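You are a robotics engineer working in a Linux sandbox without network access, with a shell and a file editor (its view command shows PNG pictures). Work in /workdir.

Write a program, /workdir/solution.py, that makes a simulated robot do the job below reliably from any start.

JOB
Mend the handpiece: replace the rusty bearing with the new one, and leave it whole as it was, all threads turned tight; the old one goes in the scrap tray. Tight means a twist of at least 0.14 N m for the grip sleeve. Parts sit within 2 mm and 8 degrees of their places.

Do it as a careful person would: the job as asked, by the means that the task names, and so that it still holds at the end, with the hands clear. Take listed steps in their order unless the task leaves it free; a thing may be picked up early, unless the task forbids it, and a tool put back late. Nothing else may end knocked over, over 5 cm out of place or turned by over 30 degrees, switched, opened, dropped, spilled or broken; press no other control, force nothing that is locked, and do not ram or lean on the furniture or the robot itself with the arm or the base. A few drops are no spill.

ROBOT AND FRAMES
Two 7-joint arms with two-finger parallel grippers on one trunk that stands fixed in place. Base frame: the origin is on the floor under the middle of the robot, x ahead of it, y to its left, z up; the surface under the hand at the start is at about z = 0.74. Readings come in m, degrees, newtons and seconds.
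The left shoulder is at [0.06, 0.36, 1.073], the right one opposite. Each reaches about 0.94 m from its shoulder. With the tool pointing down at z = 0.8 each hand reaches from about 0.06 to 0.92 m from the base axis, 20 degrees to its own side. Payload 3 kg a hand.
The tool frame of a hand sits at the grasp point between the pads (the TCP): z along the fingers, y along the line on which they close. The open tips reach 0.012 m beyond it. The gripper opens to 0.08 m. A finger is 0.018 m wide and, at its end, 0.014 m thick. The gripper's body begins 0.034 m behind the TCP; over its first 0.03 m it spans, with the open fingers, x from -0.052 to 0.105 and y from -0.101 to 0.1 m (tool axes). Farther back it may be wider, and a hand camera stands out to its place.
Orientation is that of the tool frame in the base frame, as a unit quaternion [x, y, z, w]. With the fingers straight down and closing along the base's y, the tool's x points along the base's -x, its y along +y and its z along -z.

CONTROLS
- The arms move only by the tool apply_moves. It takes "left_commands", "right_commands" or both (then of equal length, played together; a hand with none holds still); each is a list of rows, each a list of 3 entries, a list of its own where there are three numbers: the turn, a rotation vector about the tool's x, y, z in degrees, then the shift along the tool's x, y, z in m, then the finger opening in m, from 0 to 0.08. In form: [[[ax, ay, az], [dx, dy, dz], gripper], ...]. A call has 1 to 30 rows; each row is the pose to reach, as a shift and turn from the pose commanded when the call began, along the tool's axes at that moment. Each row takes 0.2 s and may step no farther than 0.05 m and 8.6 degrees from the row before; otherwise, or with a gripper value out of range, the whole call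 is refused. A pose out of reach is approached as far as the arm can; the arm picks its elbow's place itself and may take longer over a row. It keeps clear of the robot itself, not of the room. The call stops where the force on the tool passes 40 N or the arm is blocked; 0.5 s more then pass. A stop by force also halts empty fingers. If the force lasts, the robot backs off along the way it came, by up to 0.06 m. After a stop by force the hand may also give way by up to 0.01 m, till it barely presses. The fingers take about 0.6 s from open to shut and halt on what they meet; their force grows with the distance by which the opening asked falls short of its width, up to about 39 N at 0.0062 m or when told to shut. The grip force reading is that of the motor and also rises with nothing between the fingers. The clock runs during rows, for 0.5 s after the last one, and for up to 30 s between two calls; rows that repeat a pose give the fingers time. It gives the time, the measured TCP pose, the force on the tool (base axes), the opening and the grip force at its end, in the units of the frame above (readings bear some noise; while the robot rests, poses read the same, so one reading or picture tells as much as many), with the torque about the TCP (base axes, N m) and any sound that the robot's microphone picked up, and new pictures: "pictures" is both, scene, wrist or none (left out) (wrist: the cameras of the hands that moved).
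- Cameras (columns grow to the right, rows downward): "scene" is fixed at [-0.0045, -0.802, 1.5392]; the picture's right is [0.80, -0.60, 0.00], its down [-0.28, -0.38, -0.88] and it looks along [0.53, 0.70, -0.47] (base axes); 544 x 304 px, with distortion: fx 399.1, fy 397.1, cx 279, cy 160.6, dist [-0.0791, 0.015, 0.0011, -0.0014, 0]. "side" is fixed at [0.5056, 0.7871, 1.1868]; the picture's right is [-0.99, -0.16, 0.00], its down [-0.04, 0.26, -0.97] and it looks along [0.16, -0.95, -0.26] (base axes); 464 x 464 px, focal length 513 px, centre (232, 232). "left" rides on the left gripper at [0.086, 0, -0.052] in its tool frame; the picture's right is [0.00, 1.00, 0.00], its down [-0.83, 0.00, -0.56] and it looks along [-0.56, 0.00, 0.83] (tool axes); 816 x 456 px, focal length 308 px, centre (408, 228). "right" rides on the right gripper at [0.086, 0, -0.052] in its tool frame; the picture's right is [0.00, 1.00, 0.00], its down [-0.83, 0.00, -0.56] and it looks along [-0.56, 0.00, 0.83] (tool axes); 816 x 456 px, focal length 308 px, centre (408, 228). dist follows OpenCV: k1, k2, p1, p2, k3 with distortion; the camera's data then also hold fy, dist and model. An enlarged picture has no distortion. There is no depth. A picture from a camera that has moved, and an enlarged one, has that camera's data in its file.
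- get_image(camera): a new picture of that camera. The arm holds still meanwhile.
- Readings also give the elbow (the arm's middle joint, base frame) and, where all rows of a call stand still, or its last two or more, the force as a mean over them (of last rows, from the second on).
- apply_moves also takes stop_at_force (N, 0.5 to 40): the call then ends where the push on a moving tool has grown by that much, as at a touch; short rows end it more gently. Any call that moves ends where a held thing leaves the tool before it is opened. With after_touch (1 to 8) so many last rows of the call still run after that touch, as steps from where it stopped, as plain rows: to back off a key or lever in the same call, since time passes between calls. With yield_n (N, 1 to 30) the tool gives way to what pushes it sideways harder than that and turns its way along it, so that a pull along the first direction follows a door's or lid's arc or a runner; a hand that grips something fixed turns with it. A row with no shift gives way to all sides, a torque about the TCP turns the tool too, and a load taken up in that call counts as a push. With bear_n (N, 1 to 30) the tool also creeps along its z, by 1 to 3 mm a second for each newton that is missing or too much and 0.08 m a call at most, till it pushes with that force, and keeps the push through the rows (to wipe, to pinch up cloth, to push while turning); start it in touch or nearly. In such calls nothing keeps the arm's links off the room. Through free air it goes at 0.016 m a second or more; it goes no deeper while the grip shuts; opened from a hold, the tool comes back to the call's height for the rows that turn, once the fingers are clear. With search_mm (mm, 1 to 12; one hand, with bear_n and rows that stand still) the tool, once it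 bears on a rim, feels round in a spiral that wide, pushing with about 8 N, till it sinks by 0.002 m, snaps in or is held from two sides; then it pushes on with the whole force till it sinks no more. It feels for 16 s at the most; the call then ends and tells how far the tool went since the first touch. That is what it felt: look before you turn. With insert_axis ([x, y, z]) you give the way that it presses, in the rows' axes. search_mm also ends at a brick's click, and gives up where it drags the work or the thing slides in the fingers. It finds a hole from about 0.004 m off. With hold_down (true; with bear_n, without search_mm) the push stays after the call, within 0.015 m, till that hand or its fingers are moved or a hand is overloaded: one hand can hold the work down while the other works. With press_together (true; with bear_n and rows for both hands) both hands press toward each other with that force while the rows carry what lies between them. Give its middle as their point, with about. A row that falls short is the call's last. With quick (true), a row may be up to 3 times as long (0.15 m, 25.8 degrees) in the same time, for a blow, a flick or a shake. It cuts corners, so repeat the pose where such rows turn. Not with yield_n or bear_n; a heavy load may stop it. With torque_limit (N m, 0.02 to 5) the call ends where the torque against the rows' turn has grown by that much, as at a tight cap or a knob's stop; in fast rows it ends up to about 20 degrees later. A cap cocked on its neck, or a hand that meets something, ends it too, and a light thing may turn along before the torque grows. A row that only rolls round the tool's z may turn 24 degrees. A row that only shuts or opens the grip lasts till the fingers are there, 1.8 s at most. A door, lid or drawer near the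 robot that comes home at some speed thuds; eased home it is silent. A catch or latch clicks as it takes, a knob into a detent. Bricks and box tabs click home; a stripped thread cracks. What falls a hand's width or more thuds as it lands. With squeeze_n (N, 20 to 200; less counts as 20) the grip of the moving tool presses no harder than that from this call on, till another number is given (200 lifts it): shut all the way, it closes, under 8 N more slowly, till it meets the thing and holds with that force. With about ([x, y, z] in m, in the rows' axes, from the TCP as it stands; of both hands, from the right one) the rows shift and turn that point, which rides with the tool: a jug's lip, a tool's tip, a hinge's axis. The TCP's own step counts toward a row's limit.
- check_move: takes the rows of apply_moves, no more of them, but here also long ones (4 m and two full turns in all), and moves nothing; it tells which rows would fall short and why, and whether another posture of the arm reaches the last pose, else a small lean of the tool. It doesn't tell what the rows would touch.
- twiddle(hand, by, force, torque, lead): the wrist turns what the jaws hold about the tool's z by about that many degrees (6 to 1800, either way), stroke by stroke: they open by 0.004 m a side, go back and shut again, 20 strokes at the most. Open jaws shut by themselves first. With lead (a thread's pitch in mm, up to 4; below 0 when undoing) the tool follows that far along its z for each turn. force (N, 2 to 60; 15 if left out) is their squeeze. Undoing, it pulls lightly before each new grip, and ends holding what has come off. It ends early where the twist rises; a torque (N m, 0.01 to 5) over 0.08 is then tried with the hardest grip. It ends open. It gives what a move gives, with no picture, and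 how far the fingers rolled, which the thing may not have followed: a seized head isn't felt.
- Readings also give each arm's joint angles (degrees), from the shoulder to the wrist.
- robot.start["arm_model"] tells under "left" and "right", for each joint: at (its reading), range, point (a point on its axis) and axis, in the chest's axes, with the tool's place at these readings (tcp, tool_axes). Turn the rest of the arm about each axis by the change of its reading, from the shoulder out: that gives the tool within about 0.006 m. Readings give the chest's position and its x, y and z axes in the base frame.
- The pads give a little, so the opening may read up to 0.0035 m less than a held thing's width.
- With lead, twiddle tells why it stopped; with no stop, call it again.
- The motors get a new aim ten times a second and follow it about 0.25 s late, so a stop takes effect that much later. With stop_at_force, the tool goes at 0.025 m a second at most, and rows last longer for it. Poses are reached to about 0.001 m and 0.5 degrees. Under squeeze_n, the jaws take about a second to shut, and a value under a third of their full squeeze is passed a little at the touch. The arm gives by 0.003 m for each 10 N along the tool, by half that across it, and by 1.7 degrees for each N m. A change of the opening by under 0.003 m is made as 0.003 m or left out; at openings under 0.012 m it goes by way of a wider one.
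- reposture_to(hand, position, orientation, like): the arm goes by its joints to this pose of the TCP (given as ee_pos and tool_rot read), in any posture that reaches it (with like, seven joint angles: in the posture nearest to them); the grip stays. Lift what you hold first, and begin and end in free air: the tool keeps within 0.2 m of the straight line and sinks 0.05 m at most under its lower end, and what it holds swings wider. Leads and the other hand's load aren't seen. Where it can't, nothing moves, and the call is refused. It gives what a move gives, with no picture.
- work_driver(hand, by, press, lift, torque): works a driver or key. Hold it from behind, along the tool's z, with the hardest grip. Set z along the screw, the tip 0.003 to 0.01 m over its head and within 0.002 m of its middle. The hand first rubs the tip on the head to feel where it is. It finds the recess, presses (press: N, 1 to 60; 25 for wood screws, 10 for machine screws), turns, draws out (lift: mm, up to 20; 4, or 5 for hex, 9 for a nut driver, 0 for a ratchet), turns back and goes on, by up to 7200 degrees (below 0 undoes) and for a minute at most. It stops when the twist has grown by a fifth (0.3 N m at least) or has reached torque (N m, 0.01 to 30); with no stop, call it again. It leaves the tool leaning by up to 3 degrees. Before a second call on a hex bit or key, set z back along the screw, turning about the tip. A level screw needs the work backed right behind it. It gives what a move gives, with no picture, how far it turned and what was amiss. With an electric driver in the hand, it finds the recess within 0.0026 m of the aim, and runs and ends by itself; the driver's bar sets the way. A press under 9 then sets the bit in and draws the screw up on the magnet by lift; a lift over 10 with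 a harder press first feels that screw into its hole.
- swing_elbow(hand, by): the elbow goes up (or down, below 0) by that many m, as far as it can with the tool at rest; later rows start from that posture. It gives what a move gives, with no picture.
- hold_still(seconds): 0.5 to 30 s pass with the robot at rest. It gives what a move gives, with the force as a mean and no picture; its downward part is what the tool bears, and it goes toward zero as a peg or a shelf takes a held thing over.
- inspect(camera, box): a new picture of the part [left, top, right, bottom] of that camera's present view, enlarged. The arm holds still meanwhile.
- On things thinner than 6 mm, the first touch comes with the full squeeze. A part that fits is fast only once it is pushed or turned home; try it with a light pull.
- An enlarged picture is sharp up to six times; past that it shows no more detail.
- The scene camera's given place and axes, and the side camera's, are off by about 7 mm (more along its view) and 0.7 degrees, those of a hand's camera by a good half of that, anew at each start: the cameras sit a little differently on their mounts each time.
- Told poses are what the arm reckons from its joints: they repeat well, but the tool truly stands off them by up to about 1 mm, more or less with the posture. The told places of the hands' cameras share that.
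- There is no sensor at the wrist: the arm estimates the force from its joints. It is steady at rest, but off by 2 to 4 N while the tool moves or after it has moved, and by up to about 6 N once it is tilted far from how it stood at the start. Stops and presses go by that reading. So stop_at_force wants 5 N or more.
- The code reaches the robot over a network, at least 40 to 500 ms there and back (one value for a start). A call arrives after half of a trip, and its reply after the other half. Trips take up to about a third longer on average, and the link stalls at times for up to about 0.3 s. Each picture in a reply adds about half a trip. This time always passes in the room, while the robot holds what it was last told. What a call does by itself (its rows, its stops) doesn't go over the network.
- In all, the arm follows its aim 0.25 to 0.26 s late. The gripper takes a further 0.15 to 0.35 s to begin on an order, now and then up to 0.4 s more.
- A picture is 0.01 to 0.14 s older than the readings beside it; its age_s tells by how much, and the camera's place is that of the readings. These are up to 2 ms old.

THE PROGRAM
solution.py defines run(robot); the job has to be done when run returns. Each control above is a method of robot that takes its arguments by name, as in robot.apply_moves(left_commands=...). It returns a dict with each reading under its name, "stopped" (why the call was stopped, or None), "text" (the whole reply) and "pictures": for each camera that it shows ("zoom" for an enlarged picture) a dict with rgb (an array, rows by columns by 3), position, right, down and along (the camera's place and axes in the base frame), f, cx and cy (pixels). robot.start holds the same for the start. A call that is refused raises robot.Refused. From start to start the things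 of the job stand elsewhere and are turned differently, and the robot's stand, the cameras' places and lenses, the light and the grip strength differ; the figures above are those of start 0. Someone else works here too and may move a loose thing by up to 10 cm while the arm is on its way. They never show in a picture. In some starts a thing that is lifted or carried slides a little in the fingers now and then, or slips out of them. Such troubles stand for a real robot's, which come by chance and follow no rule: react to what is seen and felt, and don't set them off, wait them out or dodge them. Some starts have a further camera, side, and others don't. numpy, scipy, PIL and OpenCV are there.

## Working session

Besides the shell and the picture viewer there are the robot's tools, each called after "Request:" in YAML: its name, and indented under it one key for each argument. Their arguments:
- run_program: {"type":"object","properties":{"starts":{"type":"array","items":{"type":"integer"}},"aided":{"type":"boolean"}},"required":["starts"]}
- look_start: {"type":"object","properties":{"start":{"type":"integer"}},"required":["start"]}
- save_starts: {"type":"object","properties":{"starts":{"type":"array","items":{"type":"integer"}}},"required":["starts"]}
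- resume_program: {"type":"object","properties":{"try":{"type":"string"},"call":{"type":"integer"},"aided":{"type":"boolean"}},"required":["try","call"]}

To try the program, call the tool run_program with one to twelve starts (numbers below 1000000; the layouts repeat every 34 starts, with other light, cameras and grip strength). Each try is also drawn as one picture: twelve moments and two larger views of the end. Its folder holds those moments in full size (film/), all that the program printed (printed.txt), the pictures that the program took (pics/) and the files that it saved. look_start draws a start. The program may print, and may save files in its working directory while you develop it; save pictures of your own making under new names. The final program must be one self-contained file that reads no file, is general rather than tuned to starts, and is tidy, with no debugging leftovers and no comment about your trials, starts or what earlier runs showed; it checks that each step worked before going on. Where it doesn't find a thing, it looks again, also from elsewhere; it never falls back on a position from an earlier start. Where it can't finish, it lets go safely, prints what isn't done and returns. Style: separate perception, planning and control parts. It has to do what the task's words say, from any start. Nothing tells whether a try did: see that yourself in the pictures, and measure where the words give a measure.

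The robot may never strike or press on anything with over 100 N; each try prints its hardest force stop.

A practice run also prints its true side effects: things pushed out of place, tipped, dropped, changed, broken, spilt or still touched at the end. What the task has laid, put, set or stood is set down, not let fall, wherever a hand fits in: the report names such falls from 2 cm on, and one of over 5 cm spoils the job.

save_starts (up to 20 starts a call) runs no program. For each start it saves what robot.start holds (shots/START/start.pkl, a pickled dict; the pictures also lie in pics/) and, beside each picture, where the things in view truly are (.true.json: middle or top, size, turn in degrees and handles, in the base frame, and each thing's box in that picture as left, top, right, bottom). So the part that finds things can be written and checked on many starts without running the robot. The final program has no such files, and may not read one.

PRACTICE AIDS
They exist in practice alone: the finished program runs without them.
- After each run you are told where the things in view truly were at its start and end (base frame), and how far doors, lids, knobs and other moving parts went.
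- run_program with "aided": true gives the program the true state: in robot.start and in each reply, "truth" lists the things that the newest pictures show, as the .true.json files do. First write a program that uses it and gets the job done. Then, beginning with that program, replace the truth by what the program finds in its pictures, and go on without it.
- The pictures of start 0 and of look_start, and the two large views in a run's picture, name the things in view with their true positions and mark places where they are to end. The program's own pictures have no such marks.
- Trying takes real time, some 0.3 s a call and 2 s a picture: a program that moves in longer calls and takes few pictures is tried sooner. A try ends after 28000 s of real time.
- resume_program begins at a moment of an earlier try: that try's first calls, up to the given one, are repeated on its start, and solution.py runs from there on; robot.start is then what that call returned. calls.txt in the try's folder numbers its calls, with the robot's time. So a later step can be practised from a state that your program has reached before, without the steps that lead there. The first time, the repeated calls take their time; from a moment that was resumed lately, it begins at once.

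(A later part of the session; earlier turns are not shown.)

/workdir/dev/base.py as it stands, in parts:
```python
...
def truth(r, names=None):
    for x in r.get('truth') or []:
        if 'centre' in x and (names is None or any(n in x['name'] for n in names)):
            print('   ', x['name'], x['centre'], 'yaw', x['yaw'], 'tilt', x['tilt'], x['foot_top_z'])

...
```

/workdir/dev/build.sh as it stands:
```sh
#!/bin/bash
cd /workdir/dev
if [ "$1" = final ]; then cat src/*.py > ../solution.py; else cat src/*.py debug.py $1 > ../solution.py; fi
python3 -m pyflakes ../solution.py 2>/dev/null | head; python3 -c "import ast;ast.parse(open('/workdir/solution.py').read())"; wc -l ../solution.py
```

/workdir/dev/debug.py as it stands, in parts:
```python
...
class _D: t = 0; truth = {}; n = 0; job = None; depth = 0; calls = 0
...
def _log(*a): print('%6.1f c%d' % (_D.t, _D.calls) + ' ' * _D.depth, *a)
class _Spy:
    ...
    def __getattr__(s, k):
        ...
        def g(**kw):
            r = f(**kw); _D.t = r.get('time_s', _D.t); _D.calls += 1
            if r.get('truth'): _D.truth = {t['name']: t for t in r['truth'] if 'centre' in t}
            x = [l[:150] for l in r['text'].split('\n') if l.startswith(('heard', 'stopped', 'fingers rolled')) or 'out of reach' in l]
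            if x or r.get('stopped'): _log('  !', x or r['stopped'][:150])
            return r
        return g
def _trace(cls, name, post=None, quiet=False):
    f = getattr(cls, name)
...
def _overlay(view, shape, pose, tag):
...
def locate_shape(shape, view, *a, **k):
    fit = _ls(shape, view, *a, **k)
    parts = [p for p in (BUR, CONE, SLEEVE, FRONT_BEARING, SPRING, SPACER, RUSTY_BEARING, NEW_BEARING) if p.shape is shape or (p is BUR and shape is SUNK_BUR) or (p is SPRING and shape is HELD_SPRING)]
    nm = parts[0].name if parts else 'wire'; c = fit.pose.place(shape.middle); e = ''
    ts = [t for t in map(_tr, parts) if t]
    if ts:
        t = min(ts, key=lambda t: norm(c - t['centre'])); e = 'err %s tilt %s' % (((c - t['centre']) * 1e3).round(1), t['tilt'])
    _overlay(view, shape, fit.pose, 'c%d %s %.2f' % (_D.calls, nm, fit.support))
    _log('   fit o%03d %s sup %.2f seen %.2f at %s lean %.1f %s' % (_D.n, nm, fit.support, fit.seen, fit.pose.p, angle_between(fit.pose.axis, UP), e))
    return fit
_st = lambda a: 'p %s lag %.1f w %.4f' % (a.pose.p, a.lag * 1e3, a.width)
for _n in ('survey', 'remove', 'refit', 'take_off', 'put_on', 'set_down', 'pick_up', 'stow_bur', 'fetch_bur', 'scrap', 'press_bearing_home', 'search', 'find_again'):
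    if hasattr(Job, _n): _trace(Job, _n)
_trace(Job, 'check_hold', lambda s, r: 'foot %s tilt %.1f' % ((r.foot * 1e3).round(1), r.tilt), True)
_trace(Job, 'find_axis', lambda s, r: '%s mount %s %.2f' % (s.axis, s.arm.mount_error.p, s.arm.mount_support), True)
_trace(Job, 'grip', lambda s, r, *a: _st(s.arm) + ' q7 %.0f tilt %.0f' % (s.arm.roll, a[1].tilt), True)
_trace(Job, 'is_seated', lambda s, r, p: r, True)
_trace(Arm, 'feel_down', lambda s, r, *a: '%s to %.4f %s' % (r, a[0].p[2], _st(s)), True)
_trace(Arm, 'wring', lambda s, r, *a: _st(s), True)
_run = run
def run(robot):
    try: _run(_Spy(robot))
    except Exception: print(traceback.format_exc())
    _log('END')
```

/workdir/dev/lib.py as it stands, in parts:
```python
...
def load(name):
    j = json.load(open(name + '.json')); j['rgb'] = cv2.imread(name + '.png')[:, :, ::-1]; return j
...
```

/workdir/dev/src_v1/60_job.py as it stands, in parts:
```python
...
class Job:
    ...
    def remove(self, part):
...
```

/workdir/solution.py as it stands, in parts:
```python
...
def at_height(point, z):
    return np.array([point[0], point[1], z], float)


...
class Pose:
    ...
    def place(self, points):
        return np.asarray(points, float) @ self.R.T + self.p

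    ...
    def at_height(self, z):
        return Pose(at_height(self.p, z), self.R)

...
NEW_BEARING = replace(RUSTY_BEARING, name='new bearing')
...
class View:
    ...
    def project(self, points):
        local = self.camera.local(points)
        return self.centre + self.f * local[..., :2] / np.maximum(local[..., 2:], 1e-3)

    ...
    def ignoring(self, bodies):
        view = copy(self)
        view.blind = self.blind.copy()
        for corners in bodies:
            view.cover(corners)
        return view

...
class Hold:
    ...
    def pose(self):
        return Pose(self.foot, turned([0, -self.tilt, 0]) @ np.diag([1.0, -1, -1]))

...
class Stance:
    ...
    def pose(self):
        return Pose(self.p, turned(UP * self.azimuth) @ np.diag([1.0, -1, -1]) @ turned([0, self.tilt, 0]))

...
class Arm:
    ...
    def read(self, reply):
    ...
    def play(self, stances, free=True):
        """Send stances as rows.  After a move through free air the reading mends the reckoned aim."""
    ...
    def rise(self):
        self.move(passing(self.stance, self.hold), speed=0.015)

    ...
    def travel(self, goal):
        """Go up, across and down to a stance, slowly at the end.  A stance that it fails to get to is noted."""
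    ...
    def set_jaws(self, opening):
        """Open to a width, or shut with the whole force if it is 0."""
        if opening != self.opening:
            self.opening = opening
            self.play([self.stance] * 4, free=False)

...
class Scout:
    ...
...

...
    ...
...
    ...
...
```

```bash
        held = [part_points(hold.part, self.arm.pose @ hold.pose)] if hold else []
        return find_strays(views, self.bench.bodies() + held, centre, reach)

    def places_to_search(self, near, views):
        """Places where a part may be, each with its reach.  More pictures are taken as they are needed."""
        def odd_places(pictures, centre, reach):
            return [(patch.pose.p, 0.006 + min(patch.length / 2, 0.02)) for patch in self.strays(pictures, centre, reach)[:6]]

        if views:
            yield from odd_places(views, near, 0.35)
        self.hover_to_see(near)
        yield from odd_places([self.arm.look()], near, 0.15)
        yield from odd_places(self.look_around(near), near, 0.35)
        yield from ((place, 0.018) for place in self.bench.nooks(near))
        for centre in self.bench.plate.p + LOOKOUT_SHIFTS:
            yield from odd_places(self.look_around(centre), centre, 0.4)

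    def identify(self, part, place, reach):
        """Whether a part is near a place, in any pose; it has to be seen there from two sides."""
        self.hover_to_see(place)
        view = self.arm.zoom(place + part.shape.radius * UP, 2 * reach + part.width + part.shape.length)
        fit = max(likely_poses(part, view, place, reach), key=lambda fit: fit.support)
        middle = fit.pose.place(part.shape.middle)
        taken = any(norm(pose.place(other.shape.middle) - middle) < 0.008 for other, pose in self.bench.loose.items())
        if fit.support < part.sure or taken or not has_right_seal(part, view, fit.pose):
            return False
        self.hover_to_see(middle, turn=70)
        return self.sees_resting(part, fit.pose, 0.003)

    def search(self, part, near, views=()):
        near = at_height(near, TABLE_Z)
        if not any(self.identify(part, place, reach) for place, reach in self.places_to_search(near, views)):
            raise DeadEnd(f'the {part.name} is nowhere to be seen')

    def find(self, part, near):
        """Find out where a part is that was last known near a place."""
        at_handpiece = self.mounted.pop(part, None) or norm((near - self.axis)[:2]) < 0.03
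        self.bench.loose.pop(part, None)
        if at_handpiece and self.sees_on_spindle(part, max(part.mouth, SPINDLE_TOP) + 0.002, part.sure):
            return
        if part is BUR:
            self.find_block()
            if self.sees_resting(BUR, self.bench.bur_in_block(), 0.006):
                return
        self.search(part, near)

    def check_hold(self):
        """See how the part now sits in the fingers."""
        arm, part = self.arm, self.arm.hold.part
        if not arm.is_loaded:
            raise Trouble(f'the {part.name} is no longer in the fingers')
        middle, size = (arm.pose @ arm.hold.pose).place(part.shape.middle), 0.008 + part.width + part.shape.length
        found, support = locate_in_fingers(arm.zoom(middle, size), arm.hold)
        if support < part.sure + 0.17:
            shifted, better = locate_in_fingers(arm.zoom(middle - 0.2 * size * UP, 1.4 * size), arm.hold, freely=True)
            if better > support + 0.06:
                found, support = shifted, better
        if support < 0.35:
            raise Trouble(f'the {part.name} cannot be made out in the fingers')
        arm.hold = found
        return found


# ======================================================================================
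# The job: taking and putting
# ======================================================================================

class Handler(Scout):
    """Takes parts from the table, and puts them there, in the tray or in the bur block."""

    def grip(self, part, stance, pose):
        arm = self.arm
        arm.set_jaws(part.opening)
        arm.settle(stance, 0.0005)
        arm.set_jaws(0.0)
        if not -0.0045 < arm.width - part.width < 0.001:
            arm.set_jaws(max(part.opening, arm.width + 0.004))
            raise Trouble(f'the fingers did not close on the {part.name}')
        hold = Hold.of(part, stance.pose, pose)
        arm.hold = replace(hold, foot=hold.foot * (1, 0, 1))

    def let_go(self):
        arm = self.arm
        arm.relax()
        opening, arm.hold = arm.hold.part.opening, None
        arm.set_jaws(opening)

    def carrying_to(self, azimuth, foot):
        """The stance in which the held part stands upright with its foot at a place."""
        hold = self.arm.hold
        return Stance(foot, azimuth, hold.tilt).bringing(hold.foot, foot)

    def glance(self, place):
        """What has come to be near a place since the table was surveyed."""
        return self.strays([self.arm.look()], at_height(place, TABLE_Z), 0.13)

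    def choose_grasp(self, part, arms, strays=()):
        """The best stance for taking a resting part, or None.  Its arm is then the one in use."""
        pose = self.bench.loose[part]
        obstacles = self.bench.obstacles(part, strays=strays, floor=part.shape.lowest(pose))
        for least, arm, only_good in product((0.005, LEAST_CLEARANCE), arms, (True, False)):
            candidates = grasps(arm.limb, part, pose, self.liked_roll, only_good)
            stance = self.first_in_reach(arm, rank_stances(arm.limb, candidates, part.opening, obstacles, least))
            if stance:
                return stance
        return None

    def pick_up(self, part, arm):
        """Take a resting part with an arm or, if that cannot get at it, with the other."""
        stance = needed(self.choose_grasp(part, (arm, self.other(arm))), f'the {part.name} cannot be got at')
        arm, pose = self.arm, self.bench.loose[part]
        arm.set_jaws(part.opening)
        arm.travel(hovering(stance, None))
        strays = self.glance(stance.p)
        stance = (strays and self.choose_grasp(part, [arm], strays)) or stance
        arm.travel(above_surface(stance, part_points(part, pose)[:, 2].max() + 0.018))
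        if not self.sees_resting(part, pose, 0.006):
            raise Trouble(f'the {part.name} is not where it was seen')
        seen = self.bench.loose[part]
        turn = 0 if seen.is_upright else wrapped(heading(seen.axis) - heading(pose.axis))
        self.grip(part, grasping(part, seen, stance.azimuth + turn, stance.tilt), seen)
        del self.bench.loose[part]
        arm.move(arm.stance.raised(0.025), speed=0.005 if part is BUR else 0.01)
        self.check_hold()

    def choose_landing(self, landings):
        """The first of some stances, each with its spot, that the arm in use can take, or None."""
        return next((landing for landing in islice(landings, 60) if self.arm.can_reach(landing[0])), None)

    def spot_on_table(self, taker, strays=()):
        return self.choose_landing(table_landings(self.bench, self.arm.limb, taker.limb, self.arm.hold,
                                                  self.liked_roll, strays))

    def land(self, stance, spot):
        """Lower the held part onto a spot by feel, let go, and see that it rests there."""
        arm, part = self.arm, self.arm.hold.part
        stance, resting = placing(arm.hold, spot, stance.azimuth, stance.tilt)
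        arm.travel(stance.raised(0.004))
        arm.feel_down(stance.raised(-0.0015), 3)
        self.let_go()
        self.bench.loose[part] = resting
        arm.move(above_surface(stance, part_points(part, resting)[:, 2].max() + 0.018), speed=0.01)
        if not self.sees_resting(part, resting, 0.006):
            raise Trouble(f'the {part.name} does not rest where it was put')

    def set_down(self, taker):
        """Put the held part on a bare spot, standing if it can be, where an arm can take it well."""
        arm, strays = self.arm, []
        for _ in range(3):
            stance, spot = needed(self.spot_on_table(taker, strays) or self.spot_on_table(taker),
                                  f'there is no room to set the {arm.hold.part.name} down')
            arm.travel(hovering(stance, arm.hold))
            tilt, seen = placing_tilt(self.check_hold()), self.glance(spot)
            strays += seen
            in_the_way = seen and arm.limb.clearance(stance, arm.hold.part.opening,
                                                     self.bench.obstacles(strays=seen)) < AMPLE_CLEARANCE
            if abs(tilt - stance.tilt) < 4 and not in_the_way:
                break
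        self.land(stance, spot)

    def lay_in_tray(self):
        """Lay the held part in the tray.  Returns False if the arm in use cannot get there."""
        self.find_tray()
        landing = self.choose_landing(tray_landings(self.bench, self.arm.limb, self.arm.hold, self.liked_roll))
        if landing:
            self.arm.travel(hovering(landing[0], self.arm.hold))
            self.check_hold()
            self.land(*landing)
        return landing is not None

    def stance_at_block(self, tilts):
        limb, place = self.worker.limb, self.bench.bur_in_block().place(BUR.grip * UP)
        candidates = stances_over(limb, place, tilts, self.liked_roll)
        return self.first_in_reach(self.worker, rank_stances(limb, candidates, BUR.opening, self.bench.obstacles()))

    def stow_bur(self):
        """Stand the held bur in the middle hole of its block.  Returns False if it does not get in there."""
        arm = self.arm
        self.find_block()
        stance = self.stance_at_block([arm.hold.tilt])
        if stance is None:
            return False
        hole = self.bench.block.place(HOLE_PLACES[1])
        arm.travel(self.carrying_to(stance.azimuth, hole + 0.02 * UP))
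        self.check_hold()
        fit = locate_holes(arm.zoom(hole, 0.05), self.bench.block)
        if fit.support < 0.45:
            return False
        self.bench.block = fit.pose
        hole = aim = fit.pose.place(HOLE_PLACES[1])
        for _ in range(8):
            arm.settle(self.carrying_to(stance.azimuth, aim + 0.003 * UP))
            if arm.feel_down(self.carrying_to(stance.azimuth, aim - 0.004 * UP), 3.5, 0.001):
                break
            view = arm.zoom(hole, 0.04)
            tip = view.tool.place(locate_in_fingers(view, arm.hold)[0].foot)
            rim = locate_holes(view, self.bench.block).pose.place(HOLE_PLACES[1])
            aim = at_height(view.tool.place(arm.hold.foot), hole[2]) + rim - view.on_level(view.project(tip), hole[2])
            arm.move(arm.stance.raised(0.005))
        else:
            return False
        arm.feel_down(self.carrying_to(stance.azimuth, aim - HOLE_DEPTH * UP), 3.5, 0.003)
        self.let_go()
        self.bench.loose[BUR] = self.bench.bur_in_block()
        arm.move(arm.stance.raised(0.035), speed=0.01)
        if not self.sees_resting(BUR, self.bench.loose[BUR], 0.005):
            raise Trouble('the bur does not stand in its block')
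        return True

    def release(self):
        """Open the hand in use without letting anything fall, and raise it."""
        arm = self.arm
        if arm.is_loaded and arm.hold.part not in self.mounted:
            stance, _ = needed(self.spot_on_table(arm), f'there is no room to set the {arm.hold.part.name} down')
            arm.travel(hovering(stance, arm.hold))
            arm.feel_down(stance, 3, 0.002)
        if arm.hold:
            self.let_go()
        arm.rise()


# ======================================================================================
# The job: work at the handpiece
# ======================================================================================

TIGHTENING_TORQUE = 0.3
THREAD_PITCH = 1.0      # in mm
ENTRY_SHIFTS = np.array([(0, 0, 0), (0, 0, 0), (1, 0, 0), (-1, 0, 0), (0, 1, 0), (0, -1, 0), (2, 0, 0), (-2, 0, 0)]) * MM


class Fitter(Handler):
    """Takes parts off the handpiece and puts them on."""

    def __init__(self, robot):
        super().__init__(robot)
        self.sleeve_tight = True

    def is_deep(self, part):
        """Whether the end of the spindle keeps upright fingers from getting down to a bearing."""
        return part in BEARINGS and self.mounted[part] + part.grip < LOWEST_TCP_OVER_SPINDLE - 0.0015

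    def grip_on_spindle(self, part):
        self.use(self.worker)
        foot = at_height(self.axis, self.mounted[part])
        stance = self.post.at_height(max(foot[2] + part.grip, LOWEST_TCP_OVER_SPINDLE))
        if self.is_deep(part):
            stance = needed(self.stance_at_handpiece(foot[2] + 0.013, RING_TILT, RING_SWING),
                            f'there is no room to get at the {part.name}')
            stance = stance.bringing(tip_edge(RING_TILT), foot - 0.002 * UP - MM * towards(stance.azimuth))
        elif part is BUR:
            at_block = self.stance_at_block(TILTS)
            stance = (at_block and self.stance_at_handpiece(stance.p[2], at_block.tilt)) or stance
        self.grip(part, stance, Pose(foot))

    def leave_on_spindle(self, part):
        """Let go of a part on the spindle and see where it is then."""
        height = self.arm.pose.place(self.arm.hold.foot)[2]
        self.let_go()
        if not self.sees_on_spindle(part, max(height, part.seat) + 0.012, 0.3):
            raise Trouble(f'the {part.name} is not seen on the spindle')

    def note_seat(self, part):
        """See how a part looks in its right place, before it is first touched."""
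        if part.shape not in self.height_bias:
            self.sees_on_spindle(part, part.seat + 0.012, 0.3)
            bias = self.mounted[part] - part.seat
            self.height_bias[part.shape] = bias if abs(bias) < 0.002 else 0.0
            self.mounted[part] = part.seat

    def take_off(self, part):
        """Take a part off the handpiece and lift it clear."""
        arm = self.worker
        self.note_seat(part)
        for _ in range(3):
            if self.is_deep(part):
                self.grip_on_spindle(part)
                arm.wring(arm.stance, self.axis, RING_SWING, arm.aim.p[2] + 0.022, 0.00004)
                self.leave_on_spindle(part)
        if self.is_deep(part):
            raise Trouble(f'the {part.name} does not come up the spindle')
        self.grip_on_spindle(part)
        stance = arm.stance
        clear_z = stance.p[2] + max(part.mouth, SPINDLE_TOP) - self.mounted[part] + 0.003
        if part in BEARINGS:
            arm.wring(stance, self.axis, SWING, clear_z, 0.000035)
            for _ in range(3):
                if arm.pose.p[2] < clear_z - 0.002:
                    arm.wring(stance, self.axis, SWING, arm.aim.p[2] + 0.004, 0.000035)
        else:
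            if part is SLEEVE:
                self.sleeve_tight = False
                if not arm.twiddle_until('come off', by=-1800, lead=-THREAD_PITCH):
                    raise Trouble('the grip sleeve does not come off its thread')
            arm.move(arm.stance.raised(0.02), speed=0.002, free=False)
        arm.move(arm.stance.at_height(max(clear_z, arm.aim.p[2]) + 0.007), speed=0.008)
        del self.mounted[part]
        self.check_hold()

    def entry_azimuth(self):
        """The azimuth from which the worker can fit the part as it is held now, or None."""
        hold = self.arm.hold
        if self.arm is not self.worker or not hold.is_sound:
            return None
        if abs(hold.tilt) < 3:
            return self.post.azimuth
        part = hold.part
        stance = self.stance_at_handpiece(part.seat + part.grip, hold.tilt, SWING if part in BEARINGS else 0)
        return stance and stance.azimuth

    def fetch(self, part):
        """Bring a part over the spindle with a hold from which it can be fitted.  Returns the hand's azimuth."""
        for _ in range(5):
            if self.arm.hold is None:
                self.pick_up(part, self.worker)
            tilt, azimuth = self.arm.hold.tilt, self.entry_azimuth()
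            if azimuth is not None:
                self.arm.cross_to(self.carrying_to(azimuth, at_height(self.axis, SPINDLE_TOP)))
                if self.check_hold().is_sound and abs(self.arm.hold.tilt - tilt) < 5:
                    return azimuth
            self.set_down(self.worker)
        raise Trouble(f'no good hold is to be had on the {part.name}')

    def enter(self, part, azimuth):
        """Start the held part on the spindle.  Returns whether it went on."""
        arm = self.arm
        for shift in ENTRY_SHIFTS @ turned(azimuth * UP).T:
            mouth = self.carrying_to(azimuth, at_height(self.axis + shift, max(part.mouth, SPINDLE_TOP)))
            arm.settle(mouth.raised(0.006))
            if part in BEARINGS:
                arm.move(mouth.raised(0.001), speed=0.003)
                arm.wring(mouth, self.axis, SWING, mouth.p[2] - 0.009, 0.00002)
                went_on = arm.pose.p[2] < mouth.p[2] - 0.002
            else:
                depth = max(part.mouth, SPINDLE_TOP) - max(min(part.mouth, SPINDLE_TOP) - 0.005, part.seat + 0.006)
                went_on = arm.feel_down(mouth.raised(-depth), 6, 0.002)
            if went_on:
                self.mounted[part] = arm.pose.place(arm.hold.foot)[2]
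                return True
            arm.move(mouth.raised(0.008), speed=0.005)
            if not self.check_hold().is_sound:
                break
        return False

    def drive(self, part):
        """Bring a part that is held on the spindle as near to its seat as this hold allows, and let go."""
        arm = self.arm
        stance = arm.stance
        seated = stance.raised(part.seat - stance.pose.place(arm.hold.foot)[2])
        if part in BEARINGS and stance.tilt > RING_TILT - 5:
            arm.wring(stance, self.axis, RING_SWING, seated.p[2] - 0.008, 0.00003)
        elif part in BEARINGS:
            arm.wring(stance, self.axis, SWING, max(seated.p[2] - 0.007, LOWEST_TCP_OVER_SPINDLE), 0.00003)
        elif part is SLEEVE:
            arm.feel_down(seated, 5, 0.003)
            if abs(stance.tilt) < 1.5 and norm((stance.p - self.axis)[:2]) < 0.001:
                self.sleeve_tight = arm.twiddle_until('torque asked', by=1800, lead=THREAD_PITCH, torque=TIGHTENING_TORQUE)
        elif part in (CONE, BUR):
            arm.feel_down(seated.raised(-0.005), 32 if part is CONE else 22, 0.002)
        else:
            arm.feel_down(seated.at_height(max(seated.p[2], LOWEST_TCP_OVER_SPINDLE)), 4, 0.004)
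        self.leave_on_spindle(part)

    def is_home(self, part, tolerance):
        off = abs(self.mounted[part] - part.seat)
        return off < (0.0025 if part is SPRING else tolerance) and (self.sleeve_tight or part is not SLEEVE)


# ======================================================================================
# The job: its steps
# ======================================================================================

LIKED_ROLLS = (0, 0, -60, 60, -120, 0, -60, 60)      # one for each attempt at a step


class Job(Fitter):
    """The steps.  Each goes on from wherever its part is, so that it can be tried again after trouble."""

    def lay_aside(self, part):
        if part in self.mounted:
            self.take_off(part)
        if self.arm.hold and not (part is BUR and self.stow_bur()):
            self.set_down(self.worker)

    def scrap(self, part):
        if part in self.mounted:
            self.take_off(part)
        arm = self.worker
        for _ in range(4):
            if self.bench.in_tray(part):
                return
            if self.arm.hold is None:
                self.pick_up(part, arm)
            if not self.lay_in_tray():
                arm = self.other(self.arm)
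                self.set_down(arm)
        raise Trouble('the tray cannot be got at')

    def check_scrapped(self, part):
        if self.bench.in_tray(part):
            self.find_tray()
            if not self.sees_resting(part, self.bench.loose[part], 0.012):
                self.find(part, self.bench.tray.p)
        self.scrap(part)

    def fit(self, part):
        if part not in self.mounted:
            if not self.enter(part, self.fetch(part)):
                self.set_down(self.worker)
                raise Trouble(f'the {part.name} does not go onto the spindle')
            self.drive(part)
        for _ in range(3):
            if self.is_home(part, 0.001):
                return
            self.grip_on_spindle(part)
            self.drive(part)
        if not self.is_home(part, 0.0018):
            self.take_off(part)
            raise Trouble(f'the {part.name} does not go home')

    def recover(self, part):
        """Get the hand into free air, and find out where a part has got to."""
        arm = self.arm
        if arm.is_loaded and part not in self.mounted:
            arm.rise()
            with suppress(Trouble):
                self.check_hold()
                return
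        self.release()
        self.find(part, self.bench.loose[part].p if part in self.bench.loose else arm.pose.p)

    def persist(self, step, part):
        for attempt, self.liked_roll in enumerate(LIKED_ROLLS):
            try:
                if attempt:
                    self.recover(part)
                return step(part)
            except Trouble as trouble:
                if isinstance(trouble, DeadEnd) or attempt == len(LIKED_ROLLS) - 1:
                    raise

    def run(self):
        steps = [(f'take the {part.name} off', self.lay_aside, part) for part in STACK[:0:-1]]
        steps += [('put the rusty bearing in the scrap tray', self.scrap, RUSTY_BEARING)]
        steps += [(f'fit the {part.name}', self.fit, part) for part in (NEW_BEARING, *STACK[1:])]
        steps += [('see that the rusty bearing is in the scrap tray', self.check_scrapped, RUSTY_BEARING)]
        try:
            self.survey()
            while steps:
                self.persist(*steps[0][1:])
                steps.pop(0)
        except Trouble as trouble:
            print(f'Gave up: {trouble}.')
            print('Not done: ' + '; '.join(name for name, _, _ in steps) + '.')
        if self.arm is not None:
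            with suppress(Trouble):
                self.release()
            with suppress(Trouble):
                self.retire(self.arm)


def run(robot):
    Job(robot).run()
EOF
python3 - <<'EOF'
s = open('00_head.py').read()
s = s.replace('''from copy import copy
''', '''import re
from contextlib import suppress
from copy import copy
''').replace('from itertools import islice', 'from itertools import islice, product')
open('00_head.py', 'w').write(s)
s = open('15_parts.py').read()
s = s.replace('''BEARINGS = (FRONT_BEARING, RUSTY_BEARING, NEW_BEARING)
''', '''BEARINGS = (FRONT_BEARING, RUSTY_BEARING, NEW_BEARING)
STACK = (RUSTY_BEARING, SPACER, SPRING, FRONT_BEARING, SLEEVE, CONE, BUR)       # in the order in which they go on
''')
open('15_parts.py', 'w').write(s)
s = open('40_plan.py').read()
s = s.replace('''    def in_tray(self, part):''', '''    def bur_in_block(self):
        return Pose(self.block.place(HOLE_PLACES[1]) - HOLE_DEPTH * UP)

    def in_tray(self, part):''')
open('40_plan.py', 'w').write(s)
EOF
cd .. && ./build.sh final; nproc
```

```text
1967 ../solution.py
2
```

```bash
cd /workdir && wc -l dev/src/*.py solution.py && python3 -m pyflakes solution.py; grep -n "def \|^class " dev/src/60_job.py | head -80
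```

```text
   120 dev/src/00_head.py
   147 dev/src/10_shapes.py
    74 dev/src/15_parts.py
   197 dev/src/20_fit.py
   127 dev/src/25_table.py
   100 dev/src/28_locate.py
   349 dev/src/40_plan.py
   227 dev/src/50_control.py
   626 dev/src/60_job.py
  1967 solution.py
  3934 total
13:def needed(found, complaint):
19:class Scout:
22:    def __init__(self, robot):
33:    def retire(self, arm):
37:    def other(self, arm):
40:    def use(self, arm):
46:    def use_for_looking(self, place):
51:    def first_in_reach(self, arm, ranked, sweep=lambda stance: [stance]):
59:    def stance_at_handpiece(self, z, tilt, swing=0):
61:        def sweep(stance):
69:    def look_around(self, place):
79:    def hover_to_see(self, place, turn=0):
90:    def seek(self, name, test, size, views, centre):
100:    def survey(self):
115:    def find_axis(self, near):
130:    def find_tray(self):
134:    def find_block(self):
140:    def sees_on_spindle(self, part, highest, sure):
154:    def sees_resting(self, part, guess, reach):
162:    def strays(self, views, centre, reach):
168:    def places_to_search(self, near, views):
170:        def odd_places(pictures, centre, reach):
182:    def identify(self, part, place, reach):
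194:    def search(self, part, near, views=()):
199:    def find(self, part, near):
211:    def check_hold(self):
232:class Handler(Scout):
235:    def grip(self, part, stance, pose):
246:    def let_go(self):
252:    def carrying_to(self, azimuth, foot):
257:    def glance(self, place):
261:    def choose_grasp(self, part, arms, strays=()):
272:    def pick_up(self, part, arm):
290:    def choose_landing(self, landings):
294:    def spot_on_table(self, taker, strays=()):
298:    def land(self, stance, spot):
310:    def set_down(self, taker):
325:    def lay_in_tray(self):
335:    def stance_at_block(self, tilts):
340:    def stow_bur(self):
374:    def release(self):
395:class Fitter(Handler):
398:    def __init__(self, robot):
402:    def is_deep(self, part):
406:    def grip_on_spindle(self, part):
419:    def leave_on_spindle(self, part):
426:    def note_seat(self, part):
434:    def take_off(self, part):
463:    def entry_azimuth(self):
474:    def fetch(self, part):
487:    def enter(self, part, azimuth):
508:    def drive(self, part):
527:    def is_home(self, part, tolerance):
539:class Job(Fitter):
542:    def lay_aside(self, part):
548:    def scrap(self, part):
562:    def check_scrapped(self, part):
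569:    def fit(self, part):
584:    def recover(self, part):
595:    def persist(self, step, part):
605:    def run(self):
625:def run(robot):
python3.13: No module named pyflakes
```

```bash
cd /workdir/dev && python3 - <<'EOF'
s = open('debug.py').read()
head = s[:s.index("_st = lambda a:")]
head = head.replace("""            r = f(**kw); _D.t = r.get('time_s', _D.t); _D.calls += 1
""", """            _D.calls += 1
            r = f(**kw); _D.t = r.get('time_s', _D.t)
            if k == 'check_move':
                if 'every row' not in r['text']: _log('  check:', r['text'][:130].replace('\\n', ' '))
                return r
""")
head = head.replace("if r.get('truth'): _D.truth = {t['name']: t for t in r['truth'] if 'centre' in t}", "if r.get('truth'): _D.truth.update({t['name']: t for t in r['truth'] if 'centre' in t})")
head = head.replace("""    _overlay(view, shape, fit.pose,""", """    _overlay(view, shape, fit.pose,""")
tail = '''_st = lambda a: 'p %s lag %.1f w %.4f' % (a.pose.p, a.lag * 1e3, a.width)
_sn = lambda s: s and 'az %.0f tilt %.0f p %s' % (s.azimuth, s.tilt, s.p)
for _n in ('survey', 'lay_aside', 'fit', 'take_off', 'set_down', 'pick_up', 'stow_bur', 'scrap', 'check_scrapped', 'search', 'recover', 'find', 'drive', 'lay_in_tray', 'release', 'look_around'):
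    _trace(Job, _n)
_trace(Job, 'check_hold', lambda s, r: 'foot %s tilt %.1f w %.4f' % ((r.foot * 1e3).round(1), r.tilt, s.arm.width), True)
_trace(Job, 'find_axis', lambda s, r, *a: '%s %s mount %s %.2f' % (r, s.arm.side, s.arm.mount_error.p, s.arm.mount_support), True)
_trace(Job, 'grip', lambda s, r, *a: s.arm.side + ' ' + _st(s.arm) + ' q7 %.0f tilt %.0f' % (s.arm.roll, a[1].tilt), True)
_trace(Job, 'is_home', lambda s, r, p, t: '%s off %.1f' % (r, (s.mounted[p] - p.seat) * 1e3), True)
_trace(Job, 'enter', lambda s, r, *a: r)
_trace(Job, 'identify', lambda s, r, *a: '%s at %s' % (r, a[1]), True)
_trace(Job, 'choose_landing', lambda s, r, *a: r and _sn(r[0]), True)
_trace(Job, 'choose_grasp', lambda s, r, *a: _sn(r), True)
_trace(Arm, 'feel_down', lambda s, r, *a: '%s to %.4f %s' % (r, a[0].p[2], _st(s)), True)
_trace(Arm, 'wring', lambda s, r, *a: _st(s), True)
_fs = find_strays
def find_strays(views, bodies, centre, reach):
    r = _fs(views, bodies, centre, reach)
    if r:
        v = views[-1].ignoring(bodies); im = ((v.rgb / 255) ** 0.7 * 255).astype(np.uint8)[:, :, ::-1].copy(); im[v.blind > 0] //= 2
        for p in r: cv2.polylines(im, [v.project(p.pose.place([(a * p.length / 2, b * p.width / 2, 0) for a, b in ((1, 1), (1, -1), (-1, -1), (-1, 1))])).astype(np.int32)], True, (0, 255, 255), 1)
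        _D.n += 1; cv2.imwrite('o%03d.jpg' % _D.n, im[::-1, ::-1])
        _log('   strays o%03d' % _D.n, ['%s %.0fx%.0f' % (p.pose.p[:2].round(3), p.length * 1e3, p.width * 1e3) for p in r])
    return r
import pickle, os
_PARTS = {p.name: p for p in (*STACK, NEW_BEARING)}
class _Pk(pickle.Pickler):
    def persistent_id(s, o):
        if isinstance(o, Part): return ('part', o.name)
        if isinstance(o, Shape): return ('shape', next(n for n, p in _PARTS.items() if p.shape is o))
        if isinstance(o, _Spy): return ('robot', 0)
        if isinstance(o, type) and o.__module__ == Pose.__module__ and globals().get(o.__name__) is o: return ('class', o.__name__)
class _Up(pickle.Unpickler):
    def persistent_load(s, i):
        return {'part': lambda n: _PARTS[n], 'shape': lambda n: _PARTS[n].shape, 'robot': lambda n: _D.spy, 'class': lambda n: globals()[n]}[i[0]](i[1])
_D.step = 0; _D.skip = 0; _D.only = 99; _D.resume = None; _D.recovering = False
def _snap(job):
    with open('s%04d.pkl' % _D.calls, 'wb') as f: _Pk(f).dump((job, _D.step, _D.calls))
_persist = Job.persist
def _persist2(s, step, part):
    _D.step += 1
    if _D.step < _D.skip or _D.step >= _D.skip + _D.only: return
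    _snap(s)
    if _D.recovering: _D.recovering = False; s.recover(part)
    return _persist(s, step, part)
Job.persist = _persist2
_recover = Job.recover
def _recover2(s, part):
    _snap(s); return _recover(s, part)
Job.recover = _recover2
_DROPS = []     # (method, part name, height of the TCP or None, shift in xy)
def _dropper(name):
    f = getattr(Job, name)
    def g(s, *a, **k):
        for d in list(_DROPS):
            if s.arm.hold and d[:2] == (name, s.arm.hold.part.name):
                _DROPS.remove(d); arm = s.arm
                st = arm.stance; st = replace(st, p=at_height(s.axis + d[3], d[2]), tilt=d[4] if len(d) > 4 else st.tilt); arm.travel(st)
                _log('TEST DROP', d); arm.set_jaws(arm.hold.part.opening); arm.play([arm.stance] * 5); arm.rise(); arm.set_jaws(0.0)
        return f(s, *a, **k)
    setattr(Job, name, g)
for _n in ('set_down', 'stow_bur', 'lay_in_tray', 'entry_azimuth'): _dropper(_n)
def run(robot):
    _D.spy = _Spy(robot)
    try:
        if _D.resume:
            job, _D.skip, _D.calls = _Up(open(_D.resume, 'rb')).load(); job.survey = lambda: None
            _snap0 = _snap
            globals()['_snap'] = lambda j: None
        else: job = Job(_D.spy)
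        job.run()
    except Exception: print(traceback.format_exc())
    _log('END')
'''
open('debug.py', 'w').write(head + tail)
EOF
sed -i 's/python3 -m pyflakes ..\/solution.py 2>\/dev\/null | head; //' build.sh; ./build.sh; python3 -c "
exec(open('/workdir/solution.py').read())
print('ok')"
cat > undef.py <<'EOF'
# crude check for undefined and unused names in the final build
import ast, builtins, glob, re, sys
src = ''.join(open(f).read() for f in sorted(glob.glob('/workdir/dev/src/*.py')))
tree = ast.parse(src)
stored = set(dir(builtins)); loaded = set(); attrs = set(); defs = []
for n in ast.walk(tree):
    if isinstance(n, (ast.FunctionDef, ast.ClassDef)): stored.add(n.name); defs.append(n.name)
    elif isinstance(n, ast.arg): stored.add(n.arg)
    elif isinstance(n, ast.alias): stored.add(n.asname or n.name); defs.append(n.asname or n.name)
    elif isinstance(n, ast.ExceptHandler) and n.name: stored.add(n.name)
    elif isinstance(n, ast.Name): (loaded if isinstance(n.ctx, ast.Load) else stored).add(n.id)
    elif isinstance(n, ast.Attribute) and isinstance(n.ctx, ast.Load): attrs.add(n.attr)
print('undefined', sorted(loaded - stored))
print('unused', sorted(d for d in set(defs) | (stored - set(dir(builtins))) if d not in loaded | attrs and not d.startswith('_')))
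own = set(re.findall(r'(?:self|arm|limb|bench|hold|part|stance)\.(\w+)', src))
print('unknown attrs', sorted(a for a in own if a not in stored and not re.search(r'\.%s\b[^\n]*=' % a, src)))
print('long lines', [i + 1 for i, l in enumerate(src.split('\n')) if len(l) > 125])
EOF
python3 undef.py
```

```text
2100 ../solution.py
ok
undefined []
unused []
unknown attrs []
long lines [537, 853, 1512]
```

Request:
run_program:
  starts: [0,1,16,22]
  aided: true

```text
start 0: the program ran to its end; ended at 652 s after 338 calls; force stops 0; side effects: none; picture: runs/033_start0/film.png
truly, at the start (base frame, m): bearing middle [0.598, -0.032, 0.743], turned -76.0 degrees; grip sleeve middle [0.69, 0.07, 0.842], turned -90.0 degrees; nose cone middle [0.69, 0.07, 0.877], turned -90.0 degrees; grinding bur middle [0.69, 0.07, 0.892], turned -90.0 degrees; scrap tray top [0.715, -0.128, 0.744], turned 78.0 degrees; scrap tray middle [0.715, -0.128, 0.751], turned 78.0 degrees
truly, at the end (base frame, m): bearing middle [0.598, -0.032, 0.743], turned -76.0 degrees; brass spacer middle [0.838, 0.171, 0.746], turned -150.0 degrees; preload spring middle [0.674, 0.207, 0.745], turned -97.0 degrees; red bearing middle [0.644, -0.032, 0.743], turned -146.0 degrees; grip sleeve middle [0.57, 0.117, 0.767], turned -98.0 degrees; nose cone middle [0.585, 0.057, 0.753], turned -81.0 degrees; grinding bur middle [0.769, 0.27, 0.769], turned -83.0 degrees; rusty bearing middle [0.703, -0.124, 0.747], turned 100.0 degrees; scrap tray top [0.715, -0.128, 0.744], turned 78.0 degrees
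    identify new bearing True at [0.6817 0.1282 0.74  ]
 616.4 c315 > fit new bearing
 616.4 c315  > pick_up new bearing
 616.4 c315     choose_grasp new bearing None
 616.4 c315   TROUBLE in pick_up : the new bearing cannot be got at
 616.4 c315 > recover new bearing
 616.4 c315  > release 
 617.7 c316  > find new bearing
 617.7 c316   > search new bearing
 621.9 c319       strays o080 ['[0.683 0.128] 68x4', '[0.646 0.09 ] 18x3', '[0.645 0.076] 6x2', '[0.646 0.065] 14x3', '[0.645 0.049] 15x2', '[0.587 0.125] 13x4', '[0.734 0.102] 10x2', '[0.6   0.066] 13x5', '[ 0.6   -0.025] 20x10', '[0.806 0.267] 9x8']
 625.2 c322        fit o081 rusty bearing sup 0.46 seen 1.00 at [0.658  0.1208 0.7487] lean 93.2 err [ 59.6 156.3   5.5] tilt 0
 625.2 c322        fit o082 rusty bearing sup 0.33 seen 1.00 at [0.6567 0.1219 0.74  ] lean 0.0 err [ 58.7 153.9   0.5] tilt 0
 629.5 c325        fit o083 rusty bearing sup 0.48 seen 1.00 at [0.66   0.1203 0.7487] lean 93.8 err [ 61.7 155.8   5.5] tilt 0
 629.5 c325      identify new bearing True at [0.6827 0.1279 0.74  ]
 629.5 c325 > fit new bearing
 629.5 c325  > pick_up new bearing
 629.5 c325     choose_grasp new bearing None
 629.5 c325   TROUBLE in pick_up : the new bearing cannot be got at
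 629.5 c325 > recover new bearing
 629.5 c325  > release 
 630.8 c326  > find new bearing
 630.8 c326   > search new bearing
 635.2 c329       strays o084 ['[0.682 0.127] 69x6', '[0.646 0.096] 10x3', '[0.646 0.063] 14x3', '[0.587 0.125] 16x7', '[0.646 0.048] 14x3', '[0.733 0.102] 12x2', '[0.598 0.067] 15x5', '[ 0.601 -0.025] 21x10', '[0.806 0.267] 9x8']
 638.5 c332        fit o085 rusty bearing sup 0.48 seen 1.00 at [0.6589 0.1214 0.7486] lean 91.2 err [ 60.4 156.9   5.5] tilt 0
 638.5 c332        fit o086 rusty bearing sup 0.34 seen 1.00 at [0.6574 0.1222 0.74  ] lean 0.0 err [ 59.4 154.2   0.5] tilt 0
 642.8 c335        fit o087 rusty bearing sup 0.50 seen 1.00 at [0.6605 0.1211 0.7486] lean 91.9 err [ 62.  156.5   5.5] tilt 0
 642.8 c335      identify new bearing True at [0.6816 0.1273 0.74  ]
 642.8 c335 > fit new bearing
 642.8 c335  > pick_up new bearing
 642.8 c335     choose_grasp new bearing None
 642.8 c335   TROUBLE in pick_up : the new bearing cannot be got at
Gave up: the new bearing cannot be got at.
Not done: fit the new bearing; fit the spacer; fit the spring; fit the front bearing; fit the grip sleeve; fit the nose cone; fit the bur; see that the rusty bearing is in the scrap tray.
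 642.8 c335 > release 
 651.8 c338 END

start 1: the program ran to its end; ended at 1254 s after 579 calls; force stops 0; side effects: none; picture: runs/033_start1/film.png
truly, at the start (base frame, m): bearing middle [0.572, -0.107, 0.743], turned 26.0 degrees; grip sleeve middle [0.66, -0.07, 0.842], turned 90.0 degrees; nose cone middle [0.66, -0.07, 0.877], turned 90.0 degrees; grinding bur middle [0.66, -0.07, 0.892], turned 90.0 degrees; scrap tray top [0.667, 0.11, 0.744], turned -142.0 degrees; scrap tray middle [0.667, 0.11, 0.751], turned -142.0 degrees; bur block middle [0.58, -0.27, 0.75], turned 90.0 degrees
truly, at the end (base frame, m): bearing middle [0.582, -0.189, 0.743], turned -65.0 degrees; brass spacer middle [0.687, -0.205, 0.746], turned 137.0 degrees; preload spring middle [0.568, -0.009, 0.745], turned -101.0 degrees; red bearing middle [0.642, -0.175, 0.743], turned 148.0 degrees; grip sleeve middle [0.522, -0.085, 0.767], turned 43.0 degrees; nose cone middle [0.762, -0.144, 0.753], turned -173.0 degrees; grinding bur middle [0.581, -0.269, 0.769], turned 76.0 degrees; rusty bearing middle [0.666, 0.111, 0.747], turned 50.0 degrees; scrap tray top [0.667, 0.11, 0.744], turned -142.0 degrees
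 -0.5] tilt 0
1045.6 c485    check_hold  foot [ 0.1 -0.  14.7] tilt -0.3 w 0.0148
1045.6 c485  > enter new bearing
1072.4 c495     wring  p [ 0.661 -0.07   0.889] lag 1.3 w 0.0148
1072.4 c495    enter new bearing True
1072.4 c495  > drive new bearing
1112.0 c501     wring  p [ 0.6615 -0.0701  0.8525] lag 4.0 w 0.0148
1116.2 c505      fit o102 rusty bearing sup 0.79 seen 1.00 at [ 0.6603 -0.0703  0.8389] lean 0.3 err [ 0.3 -0.3  0.4] tilt 1
1116.2 c505    is_home new bearing False off 13.4
1120.0 c507    grip new bearing right p [ 0.6612 -0.0704  0.8528] lag -0.1 w 0.0148 q7 13 tilt 0
1120.0 c507  > drive new bearing
1124.6 c508     wring  p [ 0.6612 -0.0702  0.851 ] lag 2.5 w 0.0148
1128.8 c512      fit o103 rusty bearing sup 0.79 seen 1.00 at [ 0.6603 -0.0702  0.8373] lean 0.1 err [ 0.3 -0.2  0.8] tilt 1
1128.8 c512    is_home new bearing False off 11.8
1134.0 c515    grip new bearing right p [ 0.6614 -0.0705  0.8508] lag -0.4 w 0.0148 q7 13 tilt 0
1134.0 c515  > drive new bearing
1138.7 c516     wring  p [ 0.6611 -0.0707  0.8499] lag 1.4 w 0.0148
1143.1 c520      fit o104 rusty bearing sup 0.79 seen 1.00 at [ 0.6607 -0.0699  0.8358] lean 0.2 err [ 0.7  0.1 -0.7] tilt 1
1143.1 c520    is_home new bearing False off 10.2
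1146.9 c522    grip new bearing right p [ 0.6611 -0.0703  0.8496] lag -0.1 w 0.0148 q7 13 tilt 0
1146.9 c522  > drive new bearing
1151.5 c523     wring  p [ 0.661  -0.0702  0.8492] lag 0.7 w 0.0148
1155.9 c527      fit o105 rusty bearing sup 0.77 seen 1.00 at [ 0.6607 -0.0699  0.8351] lean 0.2 err [ 0.7  0.1 -0.4] tilt 0
1155.9 c527    is_home new bearing False off 9.6
1155.9 c527  > take_off new bearing
1159.9 c529     grip new bearing right p [ 0.6611 -0.0706  0.8486] lag -0.4 w 0.0148 q7 14 tilt 0
1199.5 c535     wring  p [ 0.6613 -0.07    0.8979] lag -0.5 w 0.0148
1200.3 c537       fit o106 rusty bearing sup 0.92 seen 0.70 at [ 0.6608 -0.0694  0.8909] lean 0.1 err [ 0.8 -0.4 -0.6] tilt 0
1200.3 c537     check_hold  foot [-0.  -0.  13.8] tilt 0.2 w 0.0148
1200.3 c537  TROUBLE in fit : the new bearing does not go home
Gave up: the new bearing does not go home.
Not done: fit the new bearing; fit the spacer; fit the spring; fit the front bearing; fit the grip sleeve; fit the nose cone; fit the bur; see that the rusty bearing is in the scrap tray.
1200.3 c537 > release 
1200.3 c538    choose_landing  az 93 tilt 0 p [ 0.583  -0.19    0.7538]
1242.3 c574    feel_down  True to 0.7538 p [ 0.5832 -0.1893  0.7534] lag 0.6 w 0.0148
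1254.1 c579 END

start 16: the program ran to its end; ended at 683 s after 361 calls; force stops 0; side effects: none; picture: runs/033_start16/film.png
truly, at the start (base frame, m): bearing middle [0.802, 0.06, 0.743], turned 31.0 degrees; grip sleeve middle [0.69, 0.07, 0.842], turned -90.0 degrees; nose cone middle [0.69, 0.07, 0.877], turned -90.0 degrees; grinding bur middle [0.69, 0.07, 0.892], turned -90.0 degrees; scrap tray top [0.727, -0.107, 0.744], turned -97.0 degrees; scrap tray middle [0.727, -0.107, 0.751], turned -97.0 degrees
truly, at the end (base frame, m): bearing middle [0.802, 0.06, 0.743], turned 31.0 degrees; brass spacer middle [0.721, 0.176, 0.746], turned -127.0 degrees; preload spring middle [0.767, 0.146, 0.745], turned 162.0 degrees; red bearing middle [0.631, 0.16, 0.743], turned -91.0 degrees; grip sleeve middle [0.541, 0.025, 0.767], turned -107.0 degrees; nose cone middle [0.6, 0.01, 0.753], turned -74.0 degrees; grinding bur middle [0.771, 0.269, 0.769], turned -72.0 degrees; rusty bearing middle [0.726, -0.107, 0.747], turned 82.0 degrees; scrap tray top [0.727, -0.107, 0.744], turned -97.0 degrees; leaflet middle [0.961, 0.062, 0.873], turned -83.0 degrees; bur block middle [0.77, 0.27, 0.75], turned -90.0 degrees; scrap tray middle [0.727, -0.107, 0.751], turned -97.0 degrees
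g True at [0.8033 0.0609 0.74  ]
 657.5 c340 > fit new bearing
 657.5 c340  > pick_up new bearing
 657.5 c340     choose_grasp new bearing None
 657.5 c340   TROUBLE in pick_up : the new bearing cannot be got at
 657.5 c340 > recover new bearing
 657.5 c340  > release 
 658.9 c341  > find new bearing
 658.9 c341   > search new bearing
 661.4 c344       strays o097 ['[0.803 0.06 ] 23x18', '[0.734 0.106] 39x5', '[0.72  0.028] 79x38', '[0.838 0.167] 18x11']
 662.8 c346        fit o098 rusty bearing sup 0.58 seen 1.00 at [0.8024 0.0649 0.7486] lean 91.2 err [2.1 1.8 5.5] tilt 0
 662.8 c346        fit o099 rusty bearing sup 0.84 seen 1.00 at [0.8024 0.0598 0.74  ] lean 0.0 err [ 0.4 -0.2  0.5] tilt 0
 667.7 c349        fit o100 rusty bearing sup 0.87 seen 1.00 at [0.8028 0.0604 0.74  ] lean 0.0 err [0.8 0.4 0.5] tilt 0
 667.7 c349      identify new bearing True at [0.803 0.06  0.74 ]
 667.7 c349 > fit new bearing
 667.7 c349  > pick_up new bearing
 667.7 c349     choose_grasp new bearing None
 667.7 c349   TROUBLE in pick_up : the new bearing cannot be got at
 667.7 c349 > recover new bearing
 667.7 c349  > release 
 669.0 c350  > find new bearing
 669.0 c350   > search new bearing
 672.4 c353       strays o101 ['[0.804 0.061] 21x18', '[0.719 0.02 ] 58x26', '[ 0.73  -0.043] 28x8', '[ 0.783 -0.087] 8x2']
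 673.9 c355        fit o102 rusty bearing sup 0.56 seen 1.00 at [0.7977 0.0598 0.7486] lean 91.4 err [-1.   1.1  5.5] tilt 0
 673.9 c355        fit o103 rusty bearing sup 0.85 seen 1.00 at [0.8027 0.0606 0.74  ] lean 0.0 err [0.7 0.6 0.5] tilt 0
 678.6 c358        fit o104 rusty bearing sup 0.89 seen 1.00 at [0.8028 0.0602 0.74  ] lean 0.0 err [0.8 0.2 0.5] tilt 0
 678.6 c358      identify new bearing True at [0.8035 0.0611 0.74  ]
 678.6 c358 > fit new bearing
 678.6 c358  > pick_up new bearing
 678.6 c358     choose_grasp new bearing None
 678.6 c358   TROUBLE in pick_up : the new bearing cannot be got at
Gave up: the new bearing cannot be got at.
Not done: fit the new bearing; fit the spacer; fit the spring; fit the front bearing; fit the grip sleeve; fit the nose cone; fit the bur; see that the rusty bearing is in the scrap tray.
 678.6 c358 > release 
 682.1 c360   ! ['left hand out of reach, approached as far as the arm can: row 7 (row 7: the arm is stretched; short by 0.02 m and 0.0 degrees)']
 682.9 c361   ! ['left hand out of reach, approached as far as the arm can: row 1 (row 1: the arm is stretched; short by 0.022 m and 0.0 degrees)']
 682.9 c361 END

start 22: the program ran to its end; ended at 730 s after 360 calls; force stops 0; side effects: none; picture: runs/033_start22/film.png
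truly, at the start (base frame, m): bearing middle [0.833, 0.068, 0.743], turned -171.0 degrees; grip sleeve middle [0.79, 0.17, 0.842], turned -90.0 degrees; nose cone middle [0.79, 0.17, 0.877], turned -90.0 degrees; grinding bur middle [0.79, 0.17, 0.892], turned -90.0 degrees; scrap tray top [0.753, -0.056, 0.744], turned -88.0 degrees
truly, at the end (base frame, m): bearing middle [0.833, 0.068, 0.743], turned -171.0 degrees; brass spacer middle [0.779, 0.062, 0.746], turned -29.0 degrees; preload spring middle [0.794, 0.318, 0.745], turned -169.0 degrees; red bearing middle [0.749, 0.273, 0.743], turned -142.0 degrees; grip sleeve middle [0.689, 0.198, 0.767], turned -97.0 degrees; nose cone middle [0.689, 0.138, 0.753], turned -100.0 degrees; grinding bur middle [0.869, 0.37, 0.769], turned 153.0 degrees; rusty bearing middle [0.753, -0.056, 0.747], turned 115.0 degrees; scrap tray top [0.753, -0.056, 0.744], turned -88.0 degrees; leaflet middle [1.036, 0.05, 0.873], turned -80.0 degrees; scrap tray middle [0.753, -0.056, 0.751], turned -88.0 degrees
82] lean 85.7 err [ 3.8 58.6  5.5] tilt 0
 696.0 c341      identify new bearing True at [0.8312 0.1203 0.74  ]
 696.0 c341 > fit new bearing
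 696.0 c341  > pick_up new bearing
 696.0 c341     choose_grasp new bearing None
 696.0 c341   TROUBLE in pick_up : the new bearing cannot be got at
 696.0 c341 > recover new bearing
 696.0 c341  > release 
 697.5 c342  > find new bearing
 697.5 c342   > search new bearing
 701.5 c345       strays o096 ['[0.834 0.126] 15x2', '[0.79  0.112] 33x3', '[0.831 0.07 ] 20x12', '[0.834 0.214] 10x2', '[0.747 0.126] 24x4', '[0.826 0.225] 17x5', '[0.802 0.226] 21x2', '[0.796 0.006] 17x6', '[0.757 0.008] 21x16', '[0.928 0.263] 67x17']
 703.2 c347        fit o097 rusty bearing sup 0.88 seen 1.00 at [0.8403 0.1282 0.7483] lean 86.7 err [ 3.8 60.2  5.5] tilt 0
 703.2 c347        fit o098 rusty bearing sup 0.37 seen 1.00 at [0.8284 0.1212 0.74  ] lean 0.0 err [-4.6 53.2  0.5] tilt 0
 703.2 c347      identify new bearing False at [0.8343 0.1258 0.74  ]
 715.2 c351        fit o099 rusty bearing sup 0.41 seen 1.00 at [0.7909 0.117  0.7486] lean 90.8 err [-42.6  45.5   5.5] tilt 0
 715.2 c351        fit o100 rusty bearing sup 0.21 seen 1.00 at [0.8043 0.1042 0.74  ] lean 0.0 err [-28.7  36.2   0.5] tilt 0
 715.2 c351      identify new bearing False at [0.7901 0.1123 0.74  ]
 719.8 c354        fit o101 rusty bearing sup 0.66 seen 1.00 at [0.8301 0.0641 0.7486] lean 91.2 err [ 0.3 -2.7  5.5] tilt 0
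 719.8 c354        fit o102 rusty bearing sup 0.91 seen 1.00 at [0.8339 0.0674 0.74  ] lean 0.0 err [ 0.9 -0.6  0.5] tilt 0
 725.0 c357        fit o103 rusty bearing sup 0.91 seen 1.00 at [0.8341 0.0676 0.74  ] lean 0.0 err [ 1.1 -0.4  0.5] tilt 0
 725.0 c357      identify new bearing True at [0.8313 0.0696 0.74  ]
 725.0 c357 > fit new bearing
 725.0 c357  > pick_up new bearing
 725.0 c357     choose_grasp new bearing None
 725.0 c357   TROUBLE in pick_up : the new bearing cannot be got at
Gave up: the new bearing cannot be got at.
Not done: fit the new bearing; fit the spacer; fit the spring; fit the front bearing; fit the grip sleeve; fit the nose cone; fit the bur; see that the rusty bearing is in the scrap tray.
 725.0 c357 > release 
 728.7 c359   ! ['left hand out of reach, approached as far as the arm can: row 7 (row 7: the arm is stretched; short by 0.021 m and 0.0 degrees)']
 729.7 c360   ! ['left hand out of reach, approached as far as the arm can: row 1 (row 1: the arm is stretched; short by 0.023 m and 0.0 degrees)']
 729.7 c360 END
```

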